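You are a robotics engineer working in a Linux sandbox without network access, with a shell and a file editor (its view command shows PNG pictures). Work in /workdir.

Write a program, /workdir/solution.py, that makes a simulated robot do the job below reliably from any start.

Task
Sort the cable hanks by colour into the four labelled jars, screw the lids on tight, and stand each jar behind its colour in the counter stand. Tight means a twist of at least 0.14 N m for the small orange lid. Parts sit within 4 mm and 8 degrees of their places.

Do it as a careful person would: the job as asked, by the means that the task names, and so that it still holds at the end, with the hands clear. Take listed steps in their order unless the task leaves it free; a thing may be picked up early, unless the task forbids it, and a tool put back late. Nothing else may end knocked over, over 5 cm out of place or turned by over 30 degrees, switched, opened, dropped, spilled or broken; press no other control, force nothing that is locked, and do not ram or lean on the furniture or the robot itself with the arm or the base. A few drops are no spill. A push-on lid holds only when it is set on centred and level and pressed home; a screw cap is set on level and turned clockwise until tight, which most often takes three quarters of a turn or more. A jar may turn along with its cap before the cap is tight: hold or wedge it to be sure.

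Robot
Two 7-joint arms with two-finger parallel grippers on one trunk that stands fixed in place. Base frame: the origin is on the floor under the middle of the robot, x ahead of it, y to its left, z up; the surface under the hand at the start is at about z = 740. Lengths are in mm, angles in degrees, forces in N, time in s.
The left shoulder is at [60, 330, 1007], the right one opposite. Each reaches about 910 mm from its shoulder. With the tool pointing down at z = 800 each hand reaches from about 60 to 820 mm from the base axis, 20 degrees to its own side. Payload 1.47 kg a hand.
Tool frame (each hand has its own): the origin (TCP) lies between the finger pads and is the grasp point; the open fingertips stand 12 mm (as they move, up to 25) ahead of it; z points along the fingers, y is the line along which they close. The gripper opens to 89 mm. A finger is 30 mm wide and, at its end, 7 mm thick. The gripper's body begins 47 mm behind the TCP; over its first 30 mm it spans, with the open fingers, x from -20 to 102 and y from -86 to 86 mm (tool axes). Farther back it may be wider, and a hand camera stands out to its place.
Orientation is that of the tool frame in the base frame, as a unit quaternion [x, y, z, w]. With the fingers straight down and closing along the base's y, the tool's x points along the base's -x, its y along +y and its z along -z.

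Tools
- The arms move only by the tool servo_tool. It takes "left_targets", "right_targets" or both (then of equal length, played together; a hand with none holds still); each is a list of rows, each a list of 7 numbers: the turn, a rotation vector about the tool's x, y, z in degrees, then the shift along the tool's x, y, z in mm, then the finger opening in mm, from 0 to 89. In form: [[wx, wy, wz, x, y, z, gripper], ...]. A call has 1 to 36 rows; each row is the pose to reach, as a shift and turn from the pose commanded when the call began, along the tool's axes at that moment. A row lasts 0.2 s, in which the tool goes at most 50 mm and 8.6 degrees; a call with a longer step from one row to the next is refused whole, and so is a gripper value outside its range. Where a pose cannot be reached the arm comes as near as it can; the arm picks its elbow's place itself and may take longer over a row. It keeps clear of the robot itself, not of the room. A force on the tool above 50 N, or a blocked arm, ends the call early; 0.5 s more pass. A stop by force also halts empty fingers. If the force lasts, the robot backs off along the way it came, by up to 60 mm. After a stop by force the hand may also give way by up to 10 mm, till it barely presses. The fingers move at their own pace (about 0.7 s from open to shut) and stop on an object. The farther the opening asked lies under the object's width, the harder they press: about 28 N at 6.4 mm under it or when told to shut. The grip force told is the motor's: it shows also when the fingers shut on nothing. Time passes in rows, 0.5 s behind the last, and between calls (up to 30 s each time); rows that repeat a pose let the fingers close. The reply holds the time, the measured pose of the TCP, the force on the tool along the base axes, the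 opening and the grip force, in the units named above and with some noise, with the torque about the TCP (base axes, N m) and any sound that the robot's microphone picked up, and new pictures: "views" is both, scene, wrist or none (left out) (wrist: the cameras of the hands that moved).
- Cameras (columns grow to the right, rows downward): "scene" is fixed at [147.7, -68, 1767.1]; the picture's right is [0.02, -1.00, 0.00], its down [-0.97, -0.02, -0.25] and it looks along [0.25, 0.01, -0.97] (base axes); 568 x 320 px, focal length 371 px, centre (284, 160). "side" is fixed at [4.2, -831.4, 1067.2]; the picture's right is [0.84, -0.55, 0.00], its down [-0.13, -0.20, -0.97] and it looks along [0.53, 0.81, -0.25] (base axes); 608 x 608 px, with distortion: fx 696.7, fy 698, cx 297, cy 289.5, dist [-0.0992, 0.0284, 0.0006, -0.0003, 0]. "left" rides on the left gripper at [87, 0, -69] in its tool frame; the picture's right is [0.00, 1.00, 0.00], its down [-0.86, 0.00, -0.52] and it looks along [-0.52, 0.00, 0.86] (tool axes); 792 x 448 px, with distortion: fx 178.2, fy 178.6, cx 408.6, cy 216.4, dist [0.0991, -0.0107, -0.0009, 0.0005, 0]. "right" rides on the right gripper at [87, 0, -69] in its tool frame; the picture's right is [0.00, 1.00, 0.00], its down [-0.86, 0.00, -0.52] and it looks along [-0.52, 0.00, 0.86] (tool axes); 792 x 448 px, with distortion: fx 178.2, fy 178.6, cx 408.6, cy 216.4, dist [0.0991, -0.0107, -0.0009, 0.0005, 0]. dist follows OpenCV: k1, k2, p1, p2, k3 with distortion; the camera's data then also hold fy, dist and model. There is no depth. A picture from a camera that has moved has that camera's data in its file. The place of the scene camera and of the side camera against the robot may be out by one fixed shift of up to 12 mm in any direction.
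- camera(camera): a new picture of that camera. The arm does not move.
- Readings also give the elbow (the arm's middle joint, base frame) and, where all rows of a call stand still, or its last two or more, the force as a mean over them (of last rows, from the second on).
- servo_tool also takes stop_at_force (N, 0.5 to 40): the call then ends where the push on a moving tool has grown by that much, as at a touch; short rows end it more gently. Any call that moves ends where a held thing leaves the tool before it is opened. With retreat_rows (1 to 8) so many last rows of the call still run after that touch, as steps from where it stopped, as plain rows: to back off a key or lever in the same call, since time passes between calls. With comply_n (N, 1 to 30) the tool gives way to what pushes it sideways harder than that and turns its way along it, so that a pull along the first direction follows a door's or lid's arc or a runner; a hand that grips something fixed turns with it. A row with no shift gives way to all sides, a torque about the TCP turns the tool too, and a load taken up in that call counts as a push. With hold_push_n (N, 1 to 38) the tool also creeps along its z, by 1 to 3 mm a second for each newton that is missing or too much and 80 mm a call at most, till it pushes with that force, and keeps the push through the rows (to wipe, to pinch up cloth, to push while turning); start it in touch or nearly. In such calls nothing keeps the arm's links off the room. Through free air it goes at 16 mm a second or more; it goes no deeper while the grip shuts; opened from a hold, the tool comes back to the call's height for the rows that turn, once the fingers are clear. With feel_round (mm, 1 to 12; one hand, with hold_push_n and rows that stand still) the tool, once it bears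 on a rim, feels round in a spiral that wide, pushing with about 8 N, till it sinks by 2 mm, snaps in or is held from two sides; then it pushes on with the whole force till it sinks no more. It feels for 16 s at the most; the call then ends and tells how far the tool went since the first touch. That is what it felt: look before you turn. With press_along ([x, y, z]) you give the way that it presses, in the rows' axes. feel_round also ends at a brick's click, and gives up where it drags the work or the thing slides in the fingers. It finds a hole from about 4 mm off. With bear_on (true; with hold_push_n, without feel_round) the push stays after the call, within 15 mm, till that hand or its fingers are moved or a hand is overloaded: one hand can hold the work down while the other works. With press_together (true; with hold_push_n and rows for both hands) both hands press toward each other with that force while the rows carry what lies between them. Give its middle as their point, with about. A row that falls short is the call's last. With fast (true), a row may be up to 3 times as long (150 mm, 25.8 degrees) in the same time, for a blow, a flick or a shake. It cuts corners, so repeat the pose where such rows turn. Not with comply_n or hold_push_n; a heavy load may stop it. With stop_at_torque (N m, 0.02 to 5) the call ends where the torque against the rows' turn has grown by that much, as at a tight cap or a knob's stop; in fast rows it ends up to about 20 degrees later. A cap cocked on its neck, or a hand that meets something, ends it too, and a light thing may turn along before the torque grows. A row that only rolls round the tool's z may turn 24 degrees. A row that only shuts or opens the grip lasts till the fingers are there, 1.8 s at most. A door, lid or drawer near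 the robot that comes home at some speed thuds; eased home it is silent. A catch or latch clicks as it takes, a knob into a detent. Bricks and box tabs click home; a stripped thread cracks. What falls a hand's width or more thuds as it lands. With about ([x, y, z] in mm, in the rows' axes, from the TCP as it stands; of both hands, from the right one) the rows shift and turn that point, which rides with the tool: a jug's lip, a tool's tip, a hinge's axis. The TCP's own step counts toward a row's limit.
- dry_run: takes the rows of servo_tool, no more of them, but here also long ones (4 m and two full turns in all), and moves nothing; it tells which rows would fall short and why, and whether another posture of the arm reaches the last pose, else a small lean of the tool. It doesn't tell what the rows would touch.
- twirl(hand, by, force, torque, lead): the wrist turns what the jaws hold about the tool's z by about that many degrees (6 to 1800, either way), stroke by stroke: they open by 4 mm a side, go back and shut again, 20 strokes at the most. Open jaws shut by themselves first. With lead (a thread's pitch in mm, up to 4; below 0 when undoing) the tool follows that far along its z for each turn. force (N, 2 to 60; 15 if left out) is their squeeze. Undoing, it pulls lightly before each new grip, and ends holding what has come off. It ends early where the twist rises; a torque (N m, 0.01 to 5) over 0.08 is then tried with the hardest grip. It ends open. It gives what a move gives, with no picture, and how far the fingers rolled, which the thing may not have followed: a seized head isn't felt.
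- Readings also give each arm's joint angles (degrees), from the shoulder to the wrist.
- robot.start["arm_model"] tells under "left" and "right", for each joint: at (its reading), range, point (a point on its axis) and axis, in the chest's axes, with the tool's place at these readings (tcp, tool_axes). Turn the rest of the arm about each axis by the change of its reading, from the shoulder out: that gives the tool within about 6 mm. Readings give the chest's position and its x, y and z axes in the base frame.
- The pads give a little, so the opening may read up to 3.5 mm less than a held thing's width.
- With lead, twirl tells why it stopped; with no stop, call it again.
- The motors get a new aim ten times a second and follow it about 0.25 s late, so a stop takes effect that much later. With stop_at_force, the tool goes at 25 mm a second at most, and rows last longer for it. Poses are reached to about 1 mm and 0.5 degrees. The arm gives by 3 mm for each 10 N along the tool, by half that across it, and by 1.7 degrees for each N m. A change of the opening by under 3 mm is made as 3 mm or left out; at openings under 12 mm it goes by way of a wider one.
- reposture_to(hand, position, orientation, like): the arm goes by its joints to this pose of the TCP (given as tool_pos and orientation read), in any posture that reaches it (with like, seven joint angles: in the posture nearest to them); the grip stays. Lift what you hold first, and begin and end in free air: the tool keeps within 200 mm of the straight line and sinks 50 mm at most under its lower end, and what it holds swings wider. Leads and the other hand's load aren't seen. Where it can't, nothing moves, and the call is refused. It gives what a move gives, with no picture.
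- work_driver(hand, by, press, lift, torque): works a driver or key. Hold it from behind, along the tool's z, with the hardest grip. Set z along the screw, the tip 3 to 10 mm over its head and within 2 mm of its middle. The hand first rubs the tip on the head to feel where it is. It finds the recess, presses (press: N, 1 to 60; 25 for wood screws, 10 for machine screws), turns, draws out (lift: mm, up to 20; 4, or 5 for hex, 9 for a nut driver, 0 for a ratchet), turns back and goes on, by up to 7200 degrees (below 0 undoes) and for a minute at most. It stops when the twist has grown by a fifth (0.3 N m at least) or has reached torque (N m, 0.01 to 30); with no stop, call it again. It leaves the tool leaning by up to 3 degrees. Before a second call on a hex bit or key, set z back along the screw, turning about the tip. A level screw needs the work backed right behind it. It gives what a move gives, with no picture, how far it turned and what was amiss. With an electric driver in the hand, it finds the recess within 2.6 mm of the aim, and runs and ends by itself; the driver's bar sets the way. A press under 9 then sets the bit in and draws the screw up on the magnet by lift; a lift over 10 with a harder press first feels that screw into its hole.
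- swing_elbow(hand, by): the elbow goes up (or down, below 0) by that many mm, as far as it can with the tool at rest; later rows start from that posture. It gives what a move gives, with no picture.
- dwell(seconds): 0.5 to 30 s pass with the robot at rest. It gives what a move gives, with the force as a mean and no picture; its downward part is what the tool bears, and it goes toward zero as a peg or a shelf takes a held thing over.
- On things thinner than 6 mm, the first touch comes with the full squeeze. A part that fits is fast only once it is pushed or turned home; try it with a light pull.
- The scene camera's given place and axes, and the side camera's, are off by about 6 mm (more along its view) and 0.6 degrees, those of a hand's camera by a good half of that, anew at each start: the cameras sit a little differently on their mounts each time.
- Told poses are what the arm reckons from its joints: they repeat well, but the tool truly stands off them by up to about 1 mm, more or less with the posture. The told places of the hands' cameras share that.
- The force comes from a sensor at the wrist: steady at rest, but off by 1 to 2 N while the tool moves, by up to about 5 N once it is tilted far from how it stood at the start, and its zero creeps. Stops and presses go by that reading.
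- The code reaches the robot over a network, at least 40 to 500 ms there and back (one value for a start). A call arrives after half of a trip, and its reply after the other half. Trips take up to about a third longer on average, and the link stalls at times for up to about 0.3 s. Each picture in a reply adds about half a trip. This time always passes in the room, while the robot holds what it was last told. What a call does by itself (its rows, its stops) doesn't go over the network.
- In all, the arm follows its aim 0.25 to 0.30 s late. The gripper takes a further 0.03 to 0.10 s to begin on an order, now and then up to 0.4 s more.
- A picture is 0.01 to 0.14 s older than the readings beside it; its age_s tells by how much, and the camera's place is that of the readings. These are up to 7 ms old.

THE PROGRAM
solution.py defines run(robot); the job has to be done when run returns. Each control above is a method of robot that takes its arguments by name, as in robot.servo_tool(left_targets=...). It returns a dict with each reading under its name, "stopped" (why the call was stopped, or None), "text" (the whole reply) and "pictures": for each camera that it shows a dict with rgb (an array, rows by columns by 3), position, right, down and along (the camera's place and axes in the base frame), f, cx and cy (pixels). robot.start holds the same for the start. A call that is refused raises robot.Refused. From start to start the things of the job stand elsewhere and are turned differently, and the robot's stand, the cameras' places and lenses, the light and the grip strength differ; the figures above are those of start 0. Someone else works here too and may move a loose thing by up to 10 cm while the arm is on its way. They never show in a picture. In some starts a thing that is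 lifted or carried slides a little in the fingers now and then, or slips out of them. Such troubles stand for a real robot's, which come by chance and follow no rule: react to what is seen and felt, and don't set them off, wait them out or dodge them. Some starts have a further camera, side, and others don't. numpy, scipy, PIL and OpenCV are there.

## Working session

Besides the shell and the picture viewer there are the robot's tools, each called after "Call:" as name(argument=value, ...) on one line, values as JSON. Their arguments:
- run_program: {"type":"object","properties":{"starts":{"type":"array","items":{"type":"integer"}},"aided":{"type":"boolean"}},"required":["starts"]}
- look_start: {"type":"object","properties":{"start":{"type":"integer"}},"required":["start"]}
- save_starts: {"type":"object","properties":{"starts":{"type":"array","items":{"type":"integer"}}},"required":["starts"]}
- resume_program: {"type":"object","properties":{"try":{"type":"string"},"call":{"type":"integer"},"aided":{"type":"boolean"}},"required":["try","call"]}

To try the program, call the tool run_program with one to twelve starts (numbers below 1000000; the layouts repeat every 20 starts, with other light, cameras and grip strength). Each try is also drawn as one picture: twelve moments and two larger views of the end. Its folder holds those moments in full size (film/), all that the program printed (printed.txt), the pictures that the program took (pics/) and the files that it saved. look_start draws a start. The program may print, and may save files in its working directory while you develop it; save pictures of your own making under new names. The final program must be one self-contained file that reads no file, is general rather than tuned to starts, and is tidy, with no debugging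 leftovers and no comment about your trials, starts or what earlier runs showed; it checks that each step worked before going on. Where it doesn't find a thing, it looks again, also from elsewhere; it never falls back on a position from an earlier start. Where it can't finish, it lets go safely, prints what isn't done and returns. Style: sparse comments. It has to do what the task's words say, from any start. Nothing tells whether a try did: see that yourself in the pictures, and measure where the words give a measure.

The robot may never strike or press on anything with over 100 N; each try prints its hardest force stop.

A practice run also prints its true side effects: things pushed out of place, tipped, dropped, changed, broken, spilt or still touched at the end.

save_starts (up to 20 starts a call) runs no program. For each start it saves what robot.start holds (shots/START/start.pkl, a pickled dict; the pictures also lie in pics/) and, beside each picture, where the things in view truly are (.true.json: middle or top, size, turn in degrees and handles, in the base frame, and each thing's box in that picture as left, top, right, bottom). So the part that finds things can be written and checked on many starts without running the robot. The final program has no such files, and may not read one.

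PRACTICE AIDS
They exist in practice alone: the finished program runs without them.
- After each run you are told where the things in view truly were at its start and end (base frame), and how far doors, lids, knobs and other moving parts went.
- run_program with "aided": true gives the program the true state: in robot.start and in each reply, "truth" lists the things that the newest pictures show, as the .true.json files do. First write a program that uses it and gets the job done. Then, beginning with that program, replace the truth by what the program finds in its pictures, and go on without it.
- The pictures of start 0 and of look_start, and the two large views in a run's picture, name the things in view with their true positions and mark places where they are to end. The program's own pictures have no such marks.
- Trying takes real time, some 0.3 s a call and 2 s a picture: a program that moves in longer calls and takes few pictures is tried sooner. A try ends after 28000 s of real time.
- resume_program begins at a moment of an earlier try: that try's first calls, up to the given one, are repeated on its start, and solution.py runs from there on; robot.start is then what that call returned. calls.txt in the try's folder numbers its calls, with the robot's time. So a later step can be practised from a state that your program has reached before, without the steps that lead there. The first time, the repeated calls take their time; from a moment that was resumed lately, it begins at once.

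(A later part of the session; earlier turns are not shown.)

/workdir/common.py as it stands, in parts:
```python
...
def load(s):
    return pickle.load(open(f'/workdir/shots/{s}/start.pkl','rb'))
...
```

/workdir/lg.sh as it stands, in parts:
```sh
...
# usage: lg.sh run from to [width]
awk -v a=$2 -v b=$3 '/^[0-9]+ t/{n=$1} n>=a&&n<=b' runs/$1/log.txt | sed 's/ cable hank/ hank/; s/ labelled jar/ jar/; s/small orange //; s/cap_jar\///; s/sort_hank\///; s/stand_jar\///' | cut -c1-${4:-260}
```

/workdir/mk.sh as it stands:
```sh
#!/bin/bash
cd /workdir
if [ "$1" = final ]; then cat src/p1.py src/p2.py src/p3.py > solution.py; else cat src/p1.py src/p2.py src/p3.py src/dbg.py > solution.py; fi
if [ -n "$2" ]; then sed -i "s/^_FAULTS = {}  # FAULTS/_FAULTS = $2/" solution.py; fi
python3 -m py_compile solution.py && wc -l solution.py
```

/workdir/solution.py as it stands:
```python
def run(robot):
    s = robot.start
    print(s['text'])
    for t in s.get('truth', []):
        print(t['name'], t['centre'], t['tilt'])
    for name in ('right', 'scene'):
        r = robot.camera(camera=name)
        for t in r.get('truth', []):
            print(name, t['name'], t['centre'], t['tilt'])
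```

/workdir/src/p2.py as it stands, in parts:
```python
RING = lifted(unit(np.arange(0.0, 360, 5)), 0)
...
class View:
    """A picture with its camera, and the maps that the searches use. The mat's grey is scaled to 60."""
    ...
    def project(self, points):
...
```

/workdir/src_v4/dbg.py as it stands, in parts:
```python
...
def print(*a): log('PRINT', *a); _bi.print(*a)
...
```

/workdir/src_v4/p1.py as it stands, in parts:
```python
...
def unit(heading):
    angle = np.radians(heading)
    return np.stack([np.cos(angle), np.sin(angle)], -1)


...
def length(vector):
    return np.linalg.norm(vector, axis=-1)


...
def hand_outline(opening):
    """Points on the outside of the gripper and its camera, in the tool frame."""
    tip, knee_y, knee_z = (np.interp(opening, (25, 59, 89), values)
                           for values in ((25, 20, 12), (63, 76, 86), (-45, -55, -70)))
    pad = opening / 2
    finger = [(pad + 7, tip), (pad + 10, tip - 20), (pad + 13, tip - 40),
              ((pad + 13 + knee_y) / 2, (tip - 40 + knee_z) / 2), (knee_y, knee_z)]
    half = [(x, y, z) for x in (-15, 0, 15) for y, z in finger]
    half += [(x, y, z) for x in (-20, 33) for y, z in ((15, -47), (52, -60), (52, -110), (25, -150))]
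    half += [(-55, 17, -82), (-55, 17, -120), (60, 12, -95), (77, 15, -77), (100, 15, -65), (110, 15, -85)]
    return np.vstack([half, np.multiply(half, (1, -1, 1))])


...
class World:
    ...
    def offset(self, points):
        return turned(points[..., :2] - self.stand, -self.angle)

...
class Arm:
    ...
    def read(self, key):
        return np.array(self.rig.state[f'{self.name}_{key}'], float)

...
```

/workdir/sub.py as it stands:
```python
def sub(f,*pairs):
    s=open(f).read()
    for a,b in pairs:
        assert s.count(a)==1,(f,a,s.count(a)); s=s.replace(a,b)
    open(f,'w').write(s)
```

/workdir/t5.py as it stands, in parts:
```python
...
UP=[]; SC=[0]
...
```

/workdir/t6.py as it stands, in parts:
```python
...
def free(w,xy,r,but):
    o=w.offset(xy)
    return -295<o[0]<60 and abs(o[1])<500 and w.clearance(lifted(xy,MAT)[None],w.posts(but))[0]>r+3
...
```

Call:
resume_program(try="022_start504", call=337, aided=true)

```text
start 504: the program ran to its end; ended at 621 s after 2 calls; force stops 0; side effects: jar lid is still touched; picture: runs/024_start504/film.png
truly, at the start (base frame, mm): white labelled jar middle [423.0, -110.0, 818.0], turned -90.0 degrees; white cable hank middle [394.0, 405.0, 762.0], turned 94.0 degrees; white cable hank middle [456.0, -235.0, 762.0], turned 94.0 degrees; pink labelled jar middle [434.0, 292.0, 818.0], turned -74.0 degrees; pink cable hank middle [270.0, 405.0, 762.0], turned 94.0 degrees; pink cable hank middle [332.0, -235.0, 762.0], turned 94.0 degrees; green labelled jar middle [368.0, -15.0, 818.0], turned -40.0 degrees; green cable hank middle [456.0, 405.0, 762.0], turned 94.0 degrees; green cable hank middle [270.0, -235.0, 762.0], turned 94.0 degrees; blue labelled jar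 middle [368.0, 185.0, 818.0], turned -15.0 degrees; blue cable hank middle [332.0, 405.0, 762.0], turned 94.0 degrees; blue cable hank middle [394.0, -235.0, 762.0], turned 94.0 degrees; small orange lid middle [278.0, 220.0, 756.0], turned 90.0 degrees; small orange lid middle [278.0, 130.0, 756.0], turned 120.0 degrees; small orange lid middle [278.0, 40.0, 756.0], turned 150.0 degrees; small orange lid middle [278.0, -50.0, 756.0], turned 180.0 degrees
truly, at the end (base frame, mm): white labelled jar middle [424.0, -111.0, 818.0], turned -91.0 degrees; white cable hank middle [420.0, -107.0, 808.0], turned -97.0 degrees; white cable hank middle [417.0, -123.0, 808.0], turned 83.0 degrees; pink labelled jar middle [434.0, 292.0, 818.0], turned -74.0 degrees; pink cable hank middle [425.0, 297.0, 808.0], turned -60.0 degrees; pink cable hank middle [438.0, 288.0, 807.0], turned 4.0 degrees; green labelled jar middle [415.0, 85.0, 818.0], turned -62.0 degrees; green cable hank middle [407.0, 93.0, 808.0], turned -87.0 degrees; green cable hank middle [417.0, 81.0, 807.0], turned -178.0 degrees; blue labelled jar middle [383.0, 184.0, 818.0], turned -47.0 degrees; blue cable hank middle [373.0, 192.0, 809.0], turned -37.0 degrees; blue cable hank middle [392.0, 186.0, 807.0], turned -37.0 degrees; small orange lid middle [383.0, 184.0, 883.0], turned -53.0 degrees; small orange lid middle [278.0, 130.0, 756.0], turned 120.0 degrees; small orange lid middle [415.0, 85.0, 888.0], turned 150.0 degrees; small orange lid middle [424.0, -111.0, 883.0], turned 101.0 degrees
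's z of: [30.0, -320.0]
chest position: [0.1, -0.2, 1006.8]
chest axes: [[1.0, 0.0, 0.0001], [0.0, 1.0, 0.0001], [-0.0001, -0.0001, 1.0]]
stopped in row 13 (right hand): the force on the tool changed by as much as was asked; the commanded pose now lies on the row's line, as far along as the tool got
white labelled jar [424.0, -111.0, 818.0] 0
white cable hank [420.0, -107.0, 808.0] 167
white cable hank [417.0, -123.0, 808.0] 6
pink labelled jar [434.0, 292.0, 818.0] 0
pink cable hank [425.0, 297.0, 808.0] 168
pink cable hank [438.0, 288.0, 807.0] 14
green labelled jar [415.0, 85.0, 818.0] 0
green cable hank [407.0, 93.0, 808.0] 168
green cable hank [417.0, 81.0, 807.0] 161
blue labelled jar [383.0, 184.0, 818.0] 0
blue cable hank [373.0, 192.0, 809.0] 174
blue cable hank [392.0, 186.0, 807.0] 9
small orange lid [383.0, 184.0, 883.0] 0
small orange lid [278.0, 130.0, 756.0] 0
small orange lid [415.0, 85.0, 888.0] 0
small orange lid [424.0, -111.0, 883.0] 0
right white labelled jar [424.0, -111.0, 818.0] 0
right white cable hank [420.0, -107.0, 808.0] 167
right white cable hank [417.0, -123.0, 808.0] 6
right pink labelled jar [434.0, 292.0, 818.0] 0
right pink cable hank [425.0, 297.0, 808.0] 168
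right pink cable hank [438.0, 288.0, 807.0] 14
right green labelled jar [415.0, 85.0, 818.0] 0
right green cable hank [407.0, 93.0, 808.0] 168
right green cable hank [417.0, 81.0, 807.0] 161
right blue labelled jar [383.0, 184.0, 818.0] 0
right blue cable hank [373.0, 192.0, 809.0] 174
right blue cable hank [392.0, 186.0, 807.0] 9
right small orange lid [383.0, 184.0, 883.0] 0
right small orange lid [278.0, 130.0, 756.0] 0
right small orange lid [415.0, 85.0, 888.0] 0
right small orange lid [424.0, -111.0, 883.0] 0
scene white labelled jar [424.0, -111.0, 818.0] 0
scene white cable hank [420.0, -107.0, 808.0] 167
scene white cable hank [417.0, -123.0, 808.0] 6
scene pink labelled jar [434.0, 292.0, 818.0] 0
scene pink cable hank [425.0, 297.0, 808.0] 168
scene pink cable hank [438.0, 288.0, 807.0] 14
scene green labelled jar [415.0, 85.0, 818.0] 0
scene green cable hank [407.0, 93.0, 808.0] 168
scene green cable hank [417.0, 81.0, 807.0] 161
scene blue labelled jar [383.0, 184.0, 818.0] 0
scene blue cable hank [373.0, 192.0, 809.0] 174
scene blue cable hank [392.0, 186.0, 807.0] 9
scene small orange lid [383.0, 184.0, 883.0] 0
scene small orange lid [278.0, 130.0, 756.0] 0
scene small orange lid [415.0, 85.0, 888.0] 0
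scene small orange lid [424.0, -111.0, 883.0] 0
```

```bash
cd /workdir && cp final_022.py solution.py; head -24 runs/024_start504/printed.txt | cut -c1-200; ls runs/024_start504/pics; python3 - <<'E'
import cv2,glob,numpy as np
fs=sorted(glob.glob('runs/024_start504/pics/*right.png'))
a=cv2.imread('runs/022_start504/pics/379_right.png'); b=cv2.imread(fs[-1])
cv2.imwrite('v/s1.png',np.hstack([a,b]))
E
```

```text
time: 621.2
left_tool_pos: [329.6, 574.5, 1037.4]
left_orientation: [1.0, 0.001, 0.0, 0.001]
left_force: [0.2, -0.5, 0.2]
left_ft_torque: [0.08, 0.04, 0.01]
left_gripper_width: 75.6
left_grip_force: 0.1
left_joint angles: [-7.0, -26.0, -28.9, 127.0, -12.5, 76.6, -30.3]
left_elbow: [-29.9, 343.9, 1290.0]
right_tool_pos: [408.9, 84.8, 887.6]
right_orientation: [0.766, -0.02, 0.642, 0.012]
right_force: [-1.1, 1.3, -1.0]
right_ft_torque: [-0.01, -0.25, -0.15]
right_gripper_width: 79.5
right_grip_force: 0.3
right_joint angles: [33.6, 31.2, 43.3, 127.2, -107.9, 91.6, 147.1]
right_elbow: [194.1, -198.0, 1237.9]
right joints allow a turn about the tool's z of: [30.0, -320.0]
chest position: [0.1, -0.2, 1006.8]
chest axes: [[1.0, 0.0, 0.0001], [0.0, 1.0, 0.0001], [-0.0001, -0.0001, 1.0]]
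stopped in row 13 (right hand): the force on the tool changed by as much as was asked; the commanded pose now lies on the row's line, as far along as the tool got
white labelled jar [424.0, -111.0, 818.0] 0
white cable hank [420.0, -107.0, 808.0] 167
white cable hank [417.0, -123.0, 808.0] 6
383_right.json
383_right.png
384_scene.json
384_scene.png
```

View /workdir/v/s1.png

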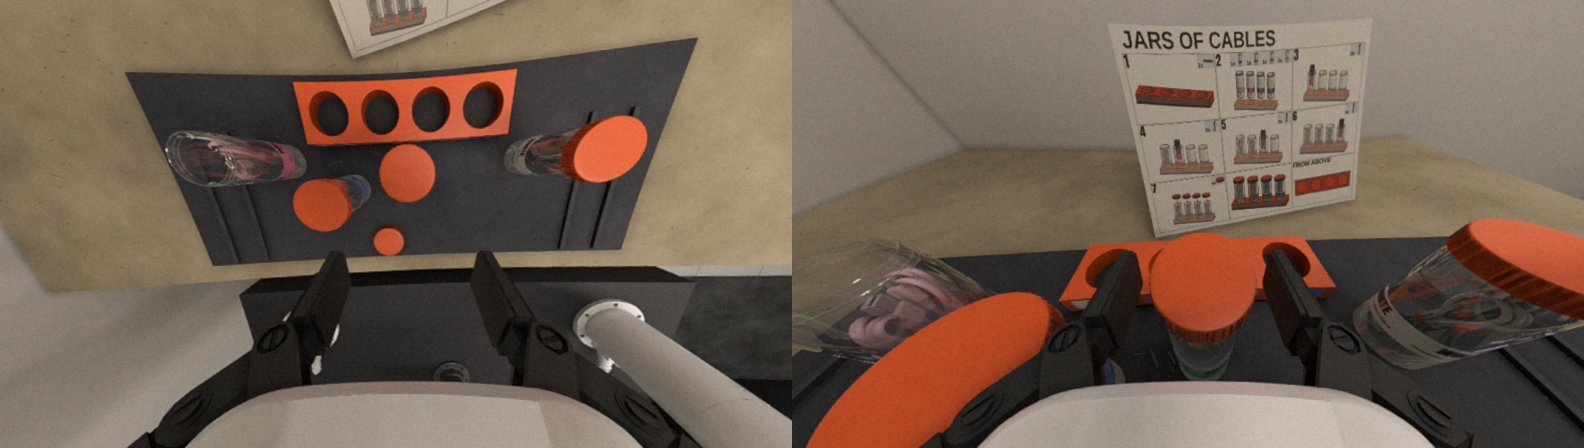

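```bash
cd /workdir && cat t5.py; grep -h "HOLD\|SEE jar" runs/023_start{504,624,644,664}/log.txt | grep -v "^$" | awk '/HOLD/{printf "%s ",$3"/"$4}' ; echo; for s in 504 624 644 664; do echo == $s; grep "hold_jar/lower\|set_down\|JARS" runs/023_start$s/log.txt | sed 's/ F \[.*//' | cut -c1-170; done
```

```text
"""offline planning test with a kinematic stand-in"""
import sys,time
from common import load,truth
exec(open('src/p1.py').read()+open('src/p2.py').read()+open('src/p3.py').read())
class FR:
    class Refused(Exception): pass
    def __init__(s,n): s.start=load(n)
def setq(arm,q):
    t,R,P,A=arm.chain(np.array([q]))
    st=arm.rig.state; st[arm.name+'_joint angles']=q; st[arm.name+'_tool_pos']=t[0]; st[arm.name+'_orientation']=Rotation.from_matrix(R[0]).as_quat()
def fgo(arm,*path,opening=None,**k):
    if opening is not None: arm.opening=opening
    q=arm.read('joint angles')[None]; p=arm.pose; n=0
    for g in path:
        c=g-p; m=int(max(length(c[:3])/45,length(c[3:])/7.5))+1
        for x in np.linspace(p,g,m+1)[1:]: q=arm.follow(q,x[None])[0]
        p=g; n+=m
    setq(arm,q[0]); arm.rig.t+=n*.2+.8
    if length(arm.pose[:3]-p[:3])>8: raise FellShort('short')
def funwind(arm):
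    q0=arm.read('joint angles'); q1=arm.rest_joints(); Q=np.linspace(q0,q1,25); t,R,P,A=arm.chain(Q); w=arm.rig.world
    L=arm.links(P); H=t[:,None]+hand_outline(70)@R.transpose(0,2,1)
    g=min((w.clearance(L,w.posts())-arm.LINK_RADII).min(),w.clearance(H,w.posts()).min()); o=arm.other.spheres(False)
    ga=(length(L[:,:,None]-o)).min()
    if g<10 or ga<200 or t[:,2].min()<min(t[0,2],t[-1,2])-45: EV.append('UNW(%d,%d,%d)'%(g,ga,t[:,2].min()))
    setq(arm,q1); arm.rig.t+=3.5; arm.rig.unw+=1
Arm.go=fgo; Arm.unwind=funwind
def fing(arm,o): arm.opening=o; arm.rig.t+=1.3; return 55.
Arm.fingers=fing
def fgrasp(self,arm,pose,widths,thing):
    arm.go(pose); arm.rig.t+=3; arm.opening=0; arm.load=Load(thing,pose.copy()); EV.append(arm.name[0]+('%d'%pose[4] if pose[4] not in (0,-35) else ''))
    disturb(self,thing)
def disturb(job,thing): pass
Job.grasp=fgrasp
def fscrew(self,arm,jar,start):
    arm.go(start); arm.go(start-(0,0,0,90,0)); arm.rig.t+=55; jar.tight=True; jar.lid=lifted(jar.xy,891); EV.append('cap:'+jar.colour[0]+str(self.world.offset(jar.xy).round()))
Job.screw=fscrew
Job.insert=lambda self,arm,pose,edge,depth,stride: arm.go(at_height(pose,pose[2]-depth))
Job.level_load=lambda self,arm,pose,h: at_height(pose,h+(7 if h<20 else -6))
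os=Job.shift_jar
def sh(self,jar,spot): os(self,jar,spot); EV.append('SHIFT')
Job.shift_jar=sh
ol=Job.lane
def fl(self,j,t,l):
    r=ol(self,j,t,l)
    if r[1]>60: EV.append('HIGH')
    return r
Job.lane=fl
Eyes.shoot=lambda s,a: EV.append('%d'%a.pose[3]) if V else None
Eyes.take_stock=lambda s,x: []
Job.all_found=lambda s: True
opd=Job.put_back
def pd(self,arm):
    th=arm.load.thing; pose=arm.load.origin; opd(self,arm); EV.append('PUT')
    if isinstance(th,Lid):
        self.world.lids.append(lifted(pose[:2],764.))
        if th.upturned: UP.append(pose[:2])
    if isinstance(th,Hank): self.world.hanks.append(th)
Job.put_back=pd
UP=[]; SC=[0]
opl=Arm.plan
def pl(s,*a,**k):
    r=opl(s,*a,**k); SC[0]=r[0]; return r
Arm.plan=pl
oll=Job.lay_lid
def ll(self,arm):
    u=arm.load.thing.upturned; t0=time.time(); oll(self,arm); EV.append(('FLIP%.1f'%SC[0] if u else 'LAY')+str(self.world.offset(self.world.lids[-1]).round())+'%.0fs'%(time.time()-t0))
    if u: UP.clear()
Job.lay_lid=ll
Job.close_on=lambda self,arm,w,load: setattr(arm,'load',load)
Eyes.see_hank=lambda s,a,h: None
Eyes.see_lid=lambda s,a,t: Lid(t,np.array([0,0,1.]),any(length(t[:2]-p)<3 for p in UP) and t[2]<800)
Eyes.see_jar=lambda s,a,j: None
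def make(n):
    j=Job(FR(n)); rig=j.rig; rig.t=0; rig.unw=0; w=rig.world; T=truth(n)
    w.hanks=[Hank(t['name'].split()[0],np.array(t['centre'][:2]),t['yaw']) for t in T if 'hank' in t['name']]
    w.lids=[np.array(t['centre'])+(0,0,8) for t in T if 'lid' in t['name']]
    for t in T:
        if 'jar' in t['name']: w.jars[t['name'].split()[0]].xy=np.array(t['centre'][:2])
    w.stand=np.mean([h.xy for h in w.hanks],0)+[136,0]
    w.holes={c:HOLES[i] for i,c in enumerate(COLOURS)}
    j.find_bench=lambda: [a.unwind() for a in rig.arms]
    return j
V=0
ob=Job.best_hold
def bh(self,jar,h,spots):
    r=ob(self,jar,h,spots)
    if len(spots)==1 and np.isfinite(r[0]): B.append(r[0])
    return r
Job.best_hold=bh
op=Job.prepare_hold
def ph(self):
    B.clear()
    try: return op(self)
    finally: EV.append('(%.1f)'%max(B,default=-99))
Job.prepare_hold=ph
B=[]
if __name__=='__main__':
  for n in map(int,sys.argv[1:]):
    EV=[]; j=make(n); t0=time.time(); j.run(); j.report()
    print(n,j.world.stand,round(j.rig.t),j.rig.unw,round(time.time()-t0),*EV,flush=True)
white/left white/left blue/right blue/right green/left green/left pink/right pink/right white/left white/left blue/right blue/right green/left green/left pink/right pink/left white/left white/left blue/right blue/right green/left green/left pink/right pink/right pink/right white/left white/left blue/right blue/right green/right green/right pink/right pink/right 
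== 504
   JARS white[422.9 -110.2][-0.1 -0.2] pink[433.6 292.3][-0.4 0.3] green[368.5 -15.3][0.5 -0.3] blue[368.2 185.4][0.2 0.4]
   JARS white[425.5 -109.2][0.5 -0.2] pink[448.4 298.6][-0.6 0.6] green[370.3 -13.8][0.3 -0.8] blue[367.9 185.3][-0.1 0.3]
171 t362.7 hold_jar/lower/go l [418.5 -109.8 814.7 15.7 79.8] q [58 47 20 105 -94 93 150]
240 t471.4 hold_jar/lower/go r [362.9 181.7 814.9 7.2 80.1] q [57 44 26 113 -112 88 150]
292 t559.2 set_jar_down/set_down/go r [332.7 -114.9 870.5 149.6 0.2] q [36 -15 2 150 1 45 -112]
293 t560.2 set_down/let_go/fingers r [332.7 -114.9 870.4 149.6 0.2] q [36 -15 2 150 1 45 -112]
316 t605.5 hold_jar/lower/go l [327.2 -112.9 815.6 -4.3 80.0] q [44 44 43 127 -112 101 154]
393 t726.5 hold_jar/lower/go r [442.8 296.8 814.0 18.5 80.0] q [72 54 -1 88 -114 59 145]
   JARS white[423.8 -107.5][-0.2 0.5]L890 pink[447.1 298.1][-0.9 -0.9]L890 green[334.0 -112.6][1.0 0.4]L891 blue[368.0 181.7][0.0 -0.3]L890
   JARS white[499.0 200.2][1.0 0.2]L895P pink[500.6 121.9][1.6 -0.1]L895P green[499.7 46.8][0.7 -0.2]L895P blue[499.5 -29.3][0.5 -1.3]L895P
== 624
   JARS white[422.4 -109.9][-0.6 0.1] pink[433.5 291.9][-0.5 -0.1] green[367.8 -14.8][-0.2 0.2] blue[368.2 185.0][0.2 -0.0]
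   JARS white[424.3 -109.8][-0.7 0.2] pink[447.2 294.1][0.2 0.1] green[371.3 -14.3][-0.7 0.7] blue[368.6 185.1][-0.4 0.1]
177 t421.6 hold_jar/lower/go l [421.4 -111.6 815.6 15.5 80.0] q [58 47 20 105 -94 92 149]
254 t560.7 hold_jar/lower/go r [365.5 183.9 814.7 7.3 80.1] q [57 44 26 113 -112 87 150]
304 t656.0 set_jar_down/set_down/go r [333.8 -115.3 870.7 150.1 -0.5] q [36 -15 2 150 0 45 -112]
305 t657.2 set_down/let_go/fingers r [333.8 -115.3 870.6 150.1 -0.5] q [36 -15 2 150 0 45 -112]
338 t722.6 hold_jar/lower/go l [330.6 -114.9 814.9 -4.4 79.9] q [45 44 42 126 -111 100 154]
388 t816.6 set_jar_down/set_down/go l [413.9 84.8 870.6 -10.0 -0.1] q [24 0 10 134 -0 46 25]
389 t817.8 set_down/let_go/fingers l [413.9 84.8 870.6 -10.0 -0.1] q [24 0 10 134 -0 46 25]
455 t923.6 hold_jar/lower/go l [407.6 83.4 815.7 19.3 79.9] q [-46 -58 115 143 -58 34 154]
   JARS white[425.6 -109.8][-0.4 1.2]L891 pink[411.4 85.7][-0.6 0.7]L892 green[334.7 -114.1][0.7 0.9]L893 blue[371.0 183.5][-0.0 -0.5]L892
   JARS white[498.2 200.6][0.2 0.6]L895P pink[501.1 124.3][1.1 0.3]L894P green[498.7 46.3][0.7 -0.7]L895P blue[499.8 -29.7][0.8 -0.7]L895P
== 644
   JARS white[423.4 -109.4][0.4 0.6] pink[433.4 292.1][-0.6 0.1] green[369.1 -14.5][1.1 0.5] blue[368.3 185.2][0.3 0.2]
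   JARS white[429.3 -107.9][0.3 1.1] pink[437.6 294.0][-0.4 -0.0] green[369.2 -14.6][1.2 0.4] blue[367.9 185.1][-0.1 0.1]
163 t357.8 hold_jar/lower/go l [424.5 -110.4 815.4 16.3 80.0] q [59 47 19 104 -93 92 149]
238 t475.0 hold_jar/lower/go r [363.6 183.2 815.2 7.2 79.9] q [57 44 26 113 -111 87 150]
288 t556.9 set_jar_down/set_down/go r [332.9 -139.2 869.6 149.7 -0.1] q [35 -18 -0 153 0 45 -115]
289 t557.9 set_down/let_go/fingers r [332.9 -139.2 869.6 149.7 -0.1] q [35 -18 -0 153 0 45 -115]
312 t607.0 hold_jar/lower/go l [324.7 -140.7 814.2 -5.8 80.0] q [52 43 36 122 -110 96 153]
362 t691.1 set_jar_down/set_down/go l [414.7 85.3 869.8 -29.7 -0.1] q [20 1 15 134 -0 46 5]
363 t692.1 set_down/let_go/fingers l [414.7 85.3 869.7 -29.7 -0.1] q [20 1 15 134 -0 46 5]
   JARS white[428.7 -107.6][0.7 1.4]L889 pink[415.1 87.1][0.1 0.1] green[332.2 -139.5][1.2 1.5]L889 blue[368.5 182.6][0.5 -0.4]L890
410 t788.8 hold_jar/lower/go r [410.0 86.3 815.3 9.3 79.9] q [24 43 46 133 -130 95 151]
   JARS white[428.9 -107.6][0.9 1.4]L889 pink[413.5 87.0][0.5 1.0]L891 green[332.3 -139.2][1.3 1.8]L890 blue[368.8 182.9][0.8 -0.1]L890
   JARS white[500.2 199.5][1.2 0.5]L895P pink[500.5 124.6][1.5 0.6]L895P green[498.8 46.7][0.8 -0.3]L895P blue[500.2 -28.3][1.2 -0.3]L895P
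== 664
   JARS white[423.6 -108.8][0.6 1.2] pink[434.0 292.6][-0.0 0.6] green[369.1 -14.1][1.1 0.9] blue[369.0 185.6][1.0 0.6]
   JARS white[427.3 -107.9][1.3 1.1] pink[438.6 294.0][0.6 1.0] green[370.0 -13.5][1.0 1.5] blue[385.1 186.4][1.1 0.4]
165 t413.0 hold_jar/lower/go l [422.7 -109.9 814.2 15.9 80.3] q [59 47 19 105 -94 93 150]
237 t546.5 hold_jar/lower/go r [379.7 186.1 814.6 5.7 79.6] q [58 45 24 110 -110 86 148]
287 t641.5 set_jar_down/set_down/go l [413.9 85.3 870.1 -100.1 0.2] q [30 0 5 134 0 46 -66]
288 t643.1 set_down/let_go/fingers l [413.9 85.3 870.1 -100.1 0.2] q [30 0 5 134 0 46 -66]
321 t706.8 hold_jar/lower/go r [409.5 85.9 814.4 -2.4 80.1] q [38 44 38 124 -113 96 153]
373 t806.9 set_jar_down/set_down/go l [293.6 160.5 870.6 -30.4 -0.2] q [26 -29 11 160 7 48 0]
374 t808.2 set_down/let_go/fingers l [293.6 160.5 870.6 -30.4 -0.2] q [26 -29 11 160 7 48 0]
407 t868.9 hold_jar/lower/go r [286.2 159.2 815.1 12.8 80.0] q [48 46 44 125 -116 100 152]
   JARS white[426.5 -107.5][0.5 1.5]L890 pink[292.7 159.8][1.7 -0.2]L890 green[414.6 86.0][0.6 1.0]L890 blue[386.5 186.0][0.5 -0.0]L890
   JARS white[500.5 201.0][1.5 1.0]L895P pink[500.2 124.4][2.2 0.4]L895P green[499.9 46.5][1.9 0.5]L895P blue[500.0 -29.3][2.0 0.7]L895P
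```

```bash
cd /workdir && cat > k32.py <<'E'
import json,cv2,numpy as np
exec(open('src/p1.py').read()+open('src/p2.py').read())
p=json.load(open('runs/024_start504/pics/383_right.json')); im=cv2.imread('runs/024_start504/pics/383_right.png'); p['rgb']=im[...,::-1].copy(); p['position']=np.array(p['position'])
v=View(p); R=Rotation.from_quat([0.766,-0.02,0.642,0.012]).as_matrix(); t=np.array([408.9,84.8,887.6])
o=hand_outline(79.5); P=t+o@R.T
g=np.hypot(np.maximum(length(P[:,:2]-(383,184))-29.5,0),np.maximum(P[:,2]-891,0)); i=np.argsort(g)[:5]
print(o[i],g[i])
print('lid in tool',(np.array([383,184,891])-t)@R)
k=2; big=cv2.resize((np.clip(im/255,0,1)**0.6*255).astype(np.uint8),None,fx=k,fy=k,interpolation=cv2.INTER_CUBIC)
for q,x in zip(v.project(P),o):
    if abs(x[0])<16: cv2.circle(big,tuple((q*k+k/2-.5).astype(int).tolist()),3,{-15:(255,0,0),0:(0,255,0),15:(0,255,255)}[int(x[0])],-1)
for q in v.project(np.array([383,184,891])+29.5*RING): cv2.circle(big,tuple((q*k).astype(int).tolist()),2,(255,255,255),-1)
cv2.imwrite('v/s1.png',big[380:])
E
python3 k32.py
```

```text
[[-15.         -67.79166667 -45.35833333]
 [  0.         -67.79166667 -45.35833333]
 [-15.         -82.83333333 -65.25      ]
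 [  0.         -82.83333333 -65.25      ]
 [-15.         -52.75       -25.46666667]] [ 4.95699516  6.33479442  9.90997243 11.45342755 15.66095313]
lid in tool [ -2.68207279 -97.92354942 -30.44330721]
```

View /workdir/v/s1.png

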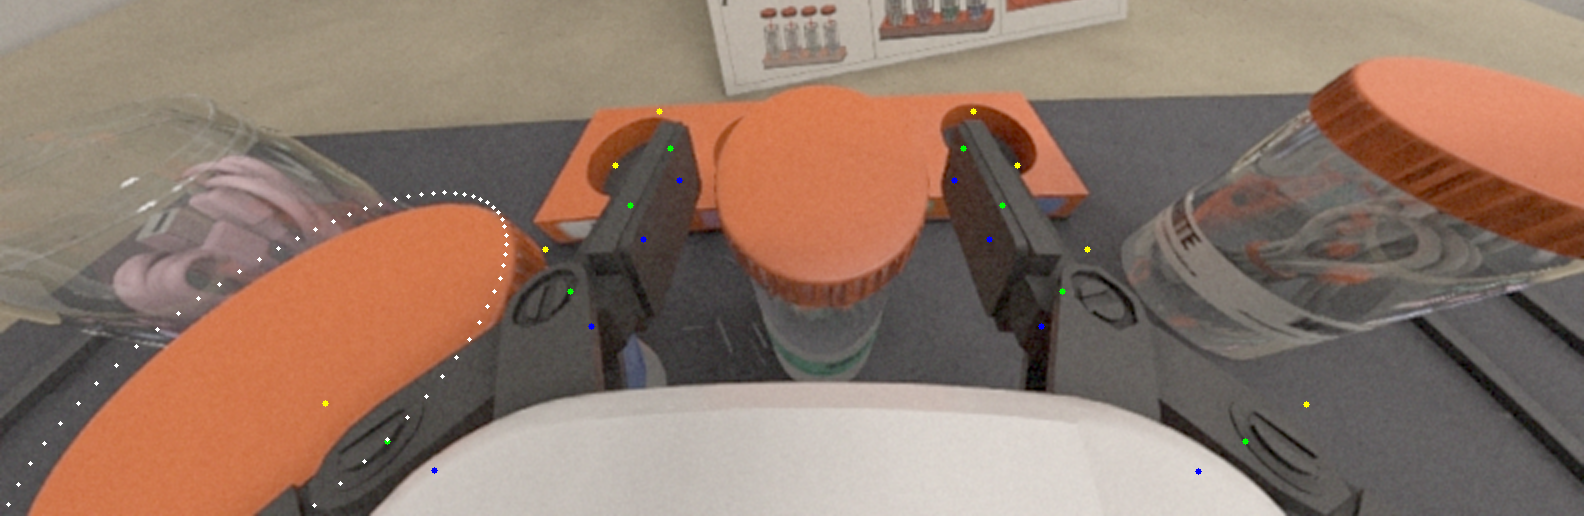

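```bash
cd /workdir && (timeout 280 python3 t5.py 0 1 2 3 4 5 6 7 8 9 > o_a.txt & timeout 280 python3 t5.py 10 11 12 13 14 15 16 17 18 19 > o_b.txt; wait); cat o_a.txt o_b.txt | sed -E 's/ [lr](-?[0-9]+)?\b//g' | cut -c1-220
python3 - <<'E'
from sub import sub
sub('src/p1.py',("""(pad + 13, tip - 40),
              ((pad + 13 + knee_y) / 2, (tip""","""(pad + 15, tip - 40),
              ((pad + 23 + knee_y) / 2, (tip"""))
E
(timeout 280 python3 t5.py 0 1 2 3 4 5 6 7 8 9 > o_a.txt & timeout 280 python3 t5.py 10 11 12 13 14 15 16 17 18 19 > o_b.txt; wait); echo; cat o_a.txt o_b.txt | sed -E 's/ [lr](-?[0-9]+)?\b//g' | cut -c1-220
```

```text
0 [549. -65.] 819 25 32 (-1.5) (-1.5) cap:p[-76. 195.] (-1.9) (-1.3) cap:g[-131. -100.] SHIFT (-2.5) (-1.3) cap:b[-85.  50.] SHIFT (-99.0) (-1.5) cap:w[ -85. -250.]
1 [ 499. -115.] 835 25 38 (-1.9) (-1.9) cap:p[-76. 195.] SHIFT (-2.2) (-1.4) cap:g[ -85. -100.] SHIFT (-3.8) (-1.4) cap:b[-85.  50.] SHIFT (-99.0) (-2.2) cap:w[-125. -200.]
2 [599.  85.] 796 21 20 (-0.7) (-0.7) cap:w[ -76. -195.] (-1.8) (-1.4) cap:b[-131.  100.] (-1.9) (-1.2) cap:g[-131. -100.] SHIFT (-99.0) (-0.9) cap:p[-165.  200.]
3 [499.  35.] 837 25 30 (-2.2) (-1.9) cap:b[-124.   92.] SHIFT (-3.1) (-1.2) cap:w[ -85. -250.] (-2.2) (-2.2) cap:g[-131. -100.] SHIFT (-99.0) (-1.5) cap:p[-85. 250.]
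4 [499.  85.] 849 25 33 (-1.7) (-1.7) cap:w[ -76. -195.] (-2.1) (-2.1) cap:b[-131.  100.] SHIFT (-3.6) (-1.7) cap:g[-165. -250.] SHIFT (-99.0) (-2.0) cap:p[-85.   0.]
5 [599. -15.] 778 23 16 (-1.3) (-1.3) cap:p[-76. 195.] (-1.5) (-0.9) cap:w[ -76. -195.] (-0.9) (-0.9) cap:g[-113. -100.] (-1.7) (-0.9) cap:b[-131.  100.]
6 [599.  35.] 807 25 19 (-0.9) (-0.9) cap:w[ -62. -210.] (-1.8) (-1.8) cap:b[-128.  113.] (-1.8) (-0.9) cap:g[-131. -100.] SHIFT (-99.0) (-0.9) cap:p[-125.  250.]
7 [ 649. -115.] 799 23 21 (-0.8) (-0.8) cap:p[-76. 195.] (-1.3) (-1.2) cap:b[-131.  100.] (-1.8) (-1.8) cap:g[-125. -114.] SHIFT (-99.0) (-0.7) cap:w[-165.   -0.] HIGH
8 [549.  35.] 810 24 30 (-1.9) (-1.1) cap:b[-122.   91.] SHIFT (-2.5) (-0.9) cap:w[-105. -225.] (-1.3) (-1.3) cap:g[-131. -100.] SHIFT (-99.0) (-0.9) cap:p[-85. 250.]
9 [ 649. -115.] 791 22 21 (-0.8) (-0.8) cap:p[-89. 200.] (-1.4) (-1.2) cap:b[-131.  100.] (-1.6) (-1.3) cap:g[-131. -100.] SHIFT (-99.0) (-0.8) cap:w[-165.   -0.] HIGH
10 [649. -65.] 795 23 23 (-0.8) (-0.8) cap:p[-76. 195.] (-1.0) (-1.0) cap:b[-131.  100.] (-1.6) (-1.5) cap:g[-131. -100.] SHIFT (-99.0) (-0.8) cap:w[-185. -225.]
11 [ 649. -115.] 799 23 22 (-0.8) (-0.8) cap:p[-76. 195.] (-1.3) (-1.2) cap:b[-131.  100.] (-1.6) (-1.3) cap:g[-131. -100.] SHIFT (-99.0) (-0.8) cap:w[-165.   -0.] HIGH
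12 [649.  85.] 802 22 22 (-0.7) (-0.7) cap:w[ -76. -195.] (-1.5) (-1.2) cap:g[-131. -100.] (-1.6) (-1.6) cap:b[-131.  100.] SHIFT (-99.0) (-1.2) cap:p[-185.  225.]
13 [499. -15.] 830 26 32 SHIFT (-2.3) (-1.3) cap:w[ -85. -250.] (-1.8) (-1.4) cap:g[-131. -100.] SHIFT (-2.4) (-1.4) cap:p[-85. 250.] (-1.6) (-1.5) cap:b[-131.  100.]
14 [549.  35.] 799 24 22 UNW(56,611,930) (-1.2) (-1.2) cap:w[ -68. -212.] (-1.9) (-1.8) cap:b[-131.  100.] (-2.2) (-1.3) cap:g[-131. -100.] SHIFT (-99.0) (-1.0) cap:p[-105.  250.]
15 [549. -15.] 805 24 25 (-1.7) (-1.7) cap:p[-76. 195.] (-2.0) (-1.3) cap:g[-131. -100.] (-2.2) (-1.3) cap:b[-131.  100.] SHIFT (-2.5) (-0.9) cap:w[-105. -250.]
16 [649.  35.] 803 24 21 (-1.4) (-1.4) cap:w[ -76. -195.] (-1.5) (-0.7) cap:g[-131. -100.] (-1.6) (-1.6) cap:b[-131.  100.] SHIFT (-99.0) (-0.8) cap:p[-145.  200.]
17 [549. -15.] 781 22 16 (-1.6) (-1.3) cap:w[ -96. -209.] (-1.3) (-1.2) cap:g[-131. -100.] (-1.7) (-1.3) cap:p[-76. 195.] (-1.3) (-1.3) cap:b[-131.  100.]
18 [649. -65.] 803 23 22 (-0.8) (-0.8) cap:p[-76. 195.] (-1.5) (-1.0) cap:b[-131.  100.] (-1.6) (-1.3) cap:g[-131. -100.] SHIFT (-99.0) (-1.2) cap:w[-185. -250.]
19 [649. -65.] 810 24 21 (-0.8) (-0.8) cap:p[-76. 195.] (-1.5) (-1.0) cap:b[-131.  100.] (-1.7) (-1.6) cap:g[-131. -100.] SHIFT (-99.0) (-0.8) cap:w[-185. -225.]

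0 [549. -65.] 819 25 30 (-1.5) (-1.5) cap:p[-76. 195.] (-1.9) (-1.3) cap:g[-131. -100.] SHIFT (-2.5) (-1.3) cap:b[-85.  50.] SHIFT (-99.0) (-1.5) cap:w[ -85. -250.]
1 [ 499. -115.] 835 25 35 (-1.9) (-1.9) cap:p[-76. 195.] SHIFT (-2.2) (-1.4) cap:g[ -85. -100.] SHIFT (-3.8) (-1.4) cap:b[-85.  50.] SHIFT (-99.0) (-2.3) cap:w[-125. -200.]
2 [599.  85.] 796 21 21 (-0.7) (-0.7) cap:w[ -76. -195.] (-1.8) (-1.4) cap:b[-131.  100.] (-1.9) (-1.2) cap:g[-131. -100.] SHIFT (-99.0) (-0.9) cap:p[-165.  200.]
3 [499.  35.] 837 25 28 (-2.2) (-1.9) cap:b[-124.   92.] SHIFT (-3.1) (-1.2) cap:w[ -85. -250.] (-2.2) (-2.2) cap:g[-131. -100.] SHIFT (-99.0) (-1.5) cap:p[-85. 250.]
4 [499.  85.] 849 25 27 (-2.1) (-2.1) cap:w[ -76. -195.] (-2.1) (-2.1) cap:b[-131.  100.] SHIFT (-3.6) (-1.7) cap:g[-165. -250.] SHIFT (-99.0) (-2.2) cap:p[-85. -50.]
5 [599. -15.] 778 23 17 (-1.4) (-1.4) cap:p[-76. 195.] (-1.6) (-1.6) cap:g[-113. -100.] (-1.6) (-1.6) cap:w[ -76. -195.] (-1.7) (-0.9) cap:b[-131.  100.]
6 [599.  35.] 807 25 20 (-0.9) (-0.9) cap:w[ -62. -210.] (-1.8) (-1.8) cap:b[-128.  113.] (-1.8) (-0.9) cap:g[-131. -100.] SHIFT (-99.0) (-0.9) cap:p[-125.  250.]
7 [ 649. -115.] 799 23 20 (-0.8) (-0.8) cap:p[-76. 195.] (-1.3) (-1.2) cap:b[-131.  100.] (-1.8) (-1.8) cap:g[-125. -114.] SHIFT (-99.0) (-0.8) cap:w[-185.  -25.]
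8 [549.  35.] 810 24 29 (-1.9) (-1.1) cap:b[-122.   91.] SHIFT (-2.6) (-0.9) cap:w[-105. -225.] (-1.3) (-1.3) cap:g[-131. -100.] SHIFT (-99.0) (-0.9) cap:p[-85. 250.]
9 [ 649. -115.] 791 22 20 (-0.8) (-0.8) cap:p[-89. 200.] (-1.4) (-1.2) cap:b[-131.  100.] (-1.6) (-1.3) cap:g[-131. -100.] SHIFT (-99.0) (-0.8) cap:w[-165.   -0.] HIGH
10 [649. -65.] 795 23 22 (-1.0) (-1.0) cap:p[-76. 195.] (-1.1) (-1.1) cap:b[-131.  100.] (-1.6) (-1.5) cap:g[-131. -100.] SHIFT (-99.0) (-0.8) cap:w[-185. -225.]
11 [ 649. -115.] 799 23 20 (-0.8) (-0.8) cap:p[-76. 195.] (-1.3) (-1.2) cap:b[-131.  100.] (-1.6) (-1.3) cap:g[-131. -100.] SHIFT (-99.0) (-0.8) cap:w[-165.   -0.] HIGH
12 [649.  85.] 802 22 21 (-0.7) (-0.7) cap:w[ -76. -195.] (-1.5) (-1.2) cap:g[-131. -100.] (-1.6) (-1.6) cap:b[-131.  100.] SHIFT (-99.0) (-1.2) cap:p[-185.  225.]
13 [499. -15.] 830 26 33 SHIFT (-2.3) (-1.3) cap:w[ -85. -250.] (-1.8) (-1.4) cap:g[-131. -100.] SHIFT (-2.4) (-1.4) cap:p[-85. 250.] (-1.6) (-1.5) cap:b[-131.  100.]
14 [549.  35.] 799 24 20 UNW(56,611,930) (-1.2) (-1.2) cap:w[ -68. -212.] (-1.9) (-1.8) cap:b[-131.  100.] (-2.2) (-1.3) cap:g[-131. -100.] SHIFT (-99.0) (-1.0) cap:p[-105.  250.]
15 [549. -15.] 822 25 26 (-2.0) (-1.3) cap:g[-131. -100.] (-2.2) (-2.2) cap:b[-131.  100.] SHIFT (-2.3) (-0.9) cap:p[-105.  225.] SHIFT (-99.0) (-0.9) cap:w[-105. -250.]
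16 [649.  35.] 803 24 20 (-1.6) (-1.5) cap:w[ -76. -195.] (-1.5) (-0.9) cap:g[-131. -100.] (-1.6) (-1.6) cap:b[-131.  100.] SHIFT (-99.0) (-0.8) cap:p[-145.  200.]
17 [549. -15.] 796 23 21 (-2.0) (-1.3) cap:g[-131. -100.] (-2.0) (-2.0) cap:w[ -96. -209.] (-2.2) (-1.4) cap:b[-131.  100.] SHIFT (-2.3) (-0.9) cap:p[-105.  225.]
18 [649. -65.] 804 23 20 (-1.0) (-1.0) cap:p[-76. 195.] (-1.5) (-1.1) cap:b[-131.  100.] (-1.6) (-1.3) cap:g[-131. -100.] SHIFT (-99.0) (-1.2) cap:w[-185. -250.]
19 [649. -65.] 810 24 20 (-1.0) (-1.0) cap:p[-76. 195.] (-1.5) (-1.1) cap:b[-131.  100.] (-1.7) (-1.6) cap:g[-131. -100.] SHIFT (-99.0) (-0.8) cap:w[-185. -225.]
```

```bash
cd /workdir && (timeout 560 python3 t6.py 100 120 lldu > o_a.txt & timeout 560 python3 t6.py 120 140 lldj > o_b.txt; wait); cat o_a.txt o_b.txt | cut -c1-230
```

```text
ok 100 15 l [-188. -140.] 849 26 0 SHIFT SHIFT LAY[-205.    0.]1s
ok 101 6 l [-209. -189.] 805 20 0 SHIFT
ok 102 8 d [-274.   12.] 810 28 0 SHIFT SHIFT
ok 103 11 u [-179.  227.] 835 21 0 FLIP-1.4[-225.  200.]1s SHIFT
ok 104 14 l [-248. -108.] 798 20 0 SHIFT
ok 105 5 l [-139.   12.] 782 17 0
ok 106 10 d [-208.  -32.] 795 21 0 SHIFT
ok 107 2 u [-260.  163.] 834 21 0 SHIFT FLIP-2.3[-40. 480.]2s
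ok 108 0 l [-256. -130.] 820 28 0 SHIFT SHIFT
ok 109 11 l [-264.  -76.] 798 22 0 SHIFT
ok 110 11 d [-275. -269.] 795 22 0 SHIFT
ok 111 9 u [-268.  211.] 826 26 0 FLIP-1.5[-225.  225.]2s SHIFT
ok 112 3 l [-193.  150.] 836 29 0 SHIFT SHIFT
ok 113 5 l [-196.  167.] 777 19 0
ok 114 3 d [-279.   71.] 838 33 0 SHIFT SHIFT
ok 115 12 u [-258.   97.] 831 23 0 FLIP-2.4[-120.  480.]2s SHIFT
ok 116 4 l [-243.  203.] 856 26 0 SHIFT SHIFT LAY[-205.  225.]1s
ok 117 2 l [-254. -160.] 794 22 0 SHIFT
ok 118 7 d [-294.  371.] 817 24 0 SHIFT LAY[-225.    0.]1s
ok 119 8 u [-231.   41.] 849 34 0 SHIFT SHIFT FLIP-2.5[  0. 480.]3s
ok 120 6 l [-288. -171.] 807 21 0 SHIFT
ok 121 5 l [-280.  -84.] 782 16 0
ok 122 17 d [-270.  208.] 798 21 0 SHIFT
ok 123 0 j [-125.  -67.] 808 21 0 SHIFT
ok 124 17 l [-267. -203.] 795 19 0 SHIFT
ok 125 9 l [-271.  -94.] 793 20 0 SHIFT
ok 126 6 d [-184.  163.] 809 20 0 SHIFT
ok 127 10 j [ -72. -158.] 809 22 0 SHIFT
ok 128 14 l [-279.  -19.] 798 18 0 SHIFT
ok 129 11 l [-184.   17.] 799 21 0 SHIFT
ok 130 14 d [-233.  168.] 797 22 0 SHIFT
ok 131 9 j [-96. -80.] 788 22 0 SHIFT
ok 132 17 l [-284.  136.] 798 24 0 SHIFT
ok 133 10 l [-278. -176.] 790 23 0 SHIFT
ok 134 15 d [-219. -224.] 816 30 0 SHIFT SHIFT
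ok 135 9 j [ -91. -129.] 812 30 0 SHIFT SHIFT
ok 136 19 l [-195.  158.] 812 22 0 SHIFT
ok 137 9 l [-265. -113.] 791 18 0 SHIFT
ok 138 12 d [-155.  172.] 822 20 0 SHIFT LAY[-225.  -25.]1s
ok 139 8 j [-71. 159.] 813 35 0 SHIFT SHIFT
```

```bash
cd /workdir && python3 - <<'E'
from sub import sub
sub('t6.py',("    UP.clear()\n","""    if kind=='m':
        h=w.hanks[g.integers(8)]
        while 1:
            p=h.xy+g.uniform(40,100)*unit(g.uniform(0,360)); hd=h.heading+g.uniform(-40,40)
            if all(free(w,p+s*unit(hd),12,h.xy) for s in (-44,-22,0,22,44)): break
        h.xy,h.heading=p,hd; note=np.r_[w.offset(p),hd]
    UP.clear()
"""))
E
(timeout 570 python3 t6.py 200 220 m > o_a.txt & timeout 570 python3 t6.py 220 240 h > o_b.txt; wait); cat o_a.txt o_b.txt | cut -c1-300
```

```text
ok 200 0 m [-226. -259.   58.] 918 27 2 SHIFT SHIFT SHIFT
ok 201 5 m [ -97. -359.   74.] 779 18 0
ok 202 3 m [-202.  259.  109.] 917 41 1 SHIFT SHIFT SHIFT SHIFT
ok 203 6 m [-170.  239.   69.] 807 21 0 SHIFT
ok 204 14 m [-31. 359.  59.] 813 23 0 SHIFT
ok 205 10 m [-104. -254.  105.] 798 23 0 SHIFT
ok 206 10 m [-145.  280.  104.] 795 21 0 SHIFT
ok 207 2 m [-259.  271.  134.] 796 21 0 SHIFT
ok 208 17 m [ -81. -413.  122.] 802 21 0 SHIFT
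ok 209 14 m [-258.  251.   55.] 798 22 0 SHIFT
ok 210 5 m [-266. -337.   87.] 773 16 0
ok 211 3 m [-151. -259.  105.] 851 28 0 SHIFT SHIFT
ok 212 0 m [-11. 359. 134.] 821 30 0 SHIFT SHIFT
ok 213 3 m [-196. -375.  122.] 840 29 0 SHIFT SHIFT
ok 214 0 m [-126.  362.  116.] 828 37 0 SHIFT SHIFT SHIFT
ok 215 17 m [-105. -399.   57.] 830 28 0 SHIFT SHIFT SHIFT
ok 216 19 m [-125. -367.   86.] 810 21 0 SHIFT
ok 217 14 m [-177.  237.  107.] 890 32 1 SHIFT SHIFT SHIFT SHIFT
ok 218 11 m [ -82. -392.  105.] 800 20 0 SHIFT
ok 219 2 m [-207. -373.  133.] 795 17 0 SHIFT
ok 220 15 h [  -8. -230.  108.] 821 30 0 SHIFT SHIFT
ok 221 7 h [  15. -285.  131.] 898 24 2 SHIFT SHIFT
ok 222 8 h [   7. -353.  100.] 811 29 0 SHIFT SHIFT
ok 223 6 h [-112.   -0.   16.] 815 21 0 SHIFT
ok 224 16 h [-46. 327.  83.] 803 22 0 SHIFT
ok 225 17 h [ 11. 297. 163.] 800 24 0 SHIFT
ok 226 17 h [-265.  245.  117.] 791 22 0 SHIFT
FAIL 227 8 h [-170.  -21.  100.] 569 14 10 ['Setback: the blue jar cannot be moved out of the way.', 'Setback: the green jar cannot be moved out of the way.'] r r r r SHIFT l l l l l SHIFT r SHIFT
ok 228 13 h [-136.    1.   51.] 861 39 0 SHIFT SHIFT SHIFT
ok 229 10 h [  13. -415.   54.] 797 22 0 SHIFT
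ok 230 11 h [-198. -199.    0.] 805 19 0 SHIFT
ok 231 4 h [  -1. -290.   74.] 846 28 0 SHIFT SHIFT
ok 232 12 h [-163. -187.   62.] 798 21 0 SHIFT
ok 233 1 h [-232.  194.    2.] 849 36 0 SHIFT SHIFT SHIFT
ok 234 9 h [-136. -183.   54.] 793 19 0 SHIFT
ok 235 13 h [-108.  -19.   43.] 950 41 2 SHIFT SHIFT SHIFT SHIFT
ok 236 10 h [-179.  353.  132.] 842 29 0 SHIFT SHIFT SHIFT
ok 237 15 h [-141.  -30.  159.] 829 22 0 SHIFT SHIFT
ok 238 13 h [ -7. 381. 107.] 829 31 0 SHIFT SHIFT
ok 239 16 h [   5. -210.   63.] 801 18 0 SHIFT
```

```bash
cd /workdir && ./mk.sh final && diff final_022.py solution.py; awk 'length>120{print FILENAME": "FNR}' solution.py
```

```text
1428 solution.py
109,110c109,110
<     finger = [(pad + 7, tip), (pad + 10, tip - 20), (pad + 13, tip - 40),
<               ((pad + 13 + knee_y) / 2, (tip - 40 + knee_z) / 2), (knee_y, knee_z)]
---
>     finger = [(pad + 7, tip), (pad + 10, tip - 20), (pad + 15, tip - 40),
>               ((pad + 23 + knee_y) / 2, (tip - 40 + knee_z) / 2), (knee_y, knee_z)]
```

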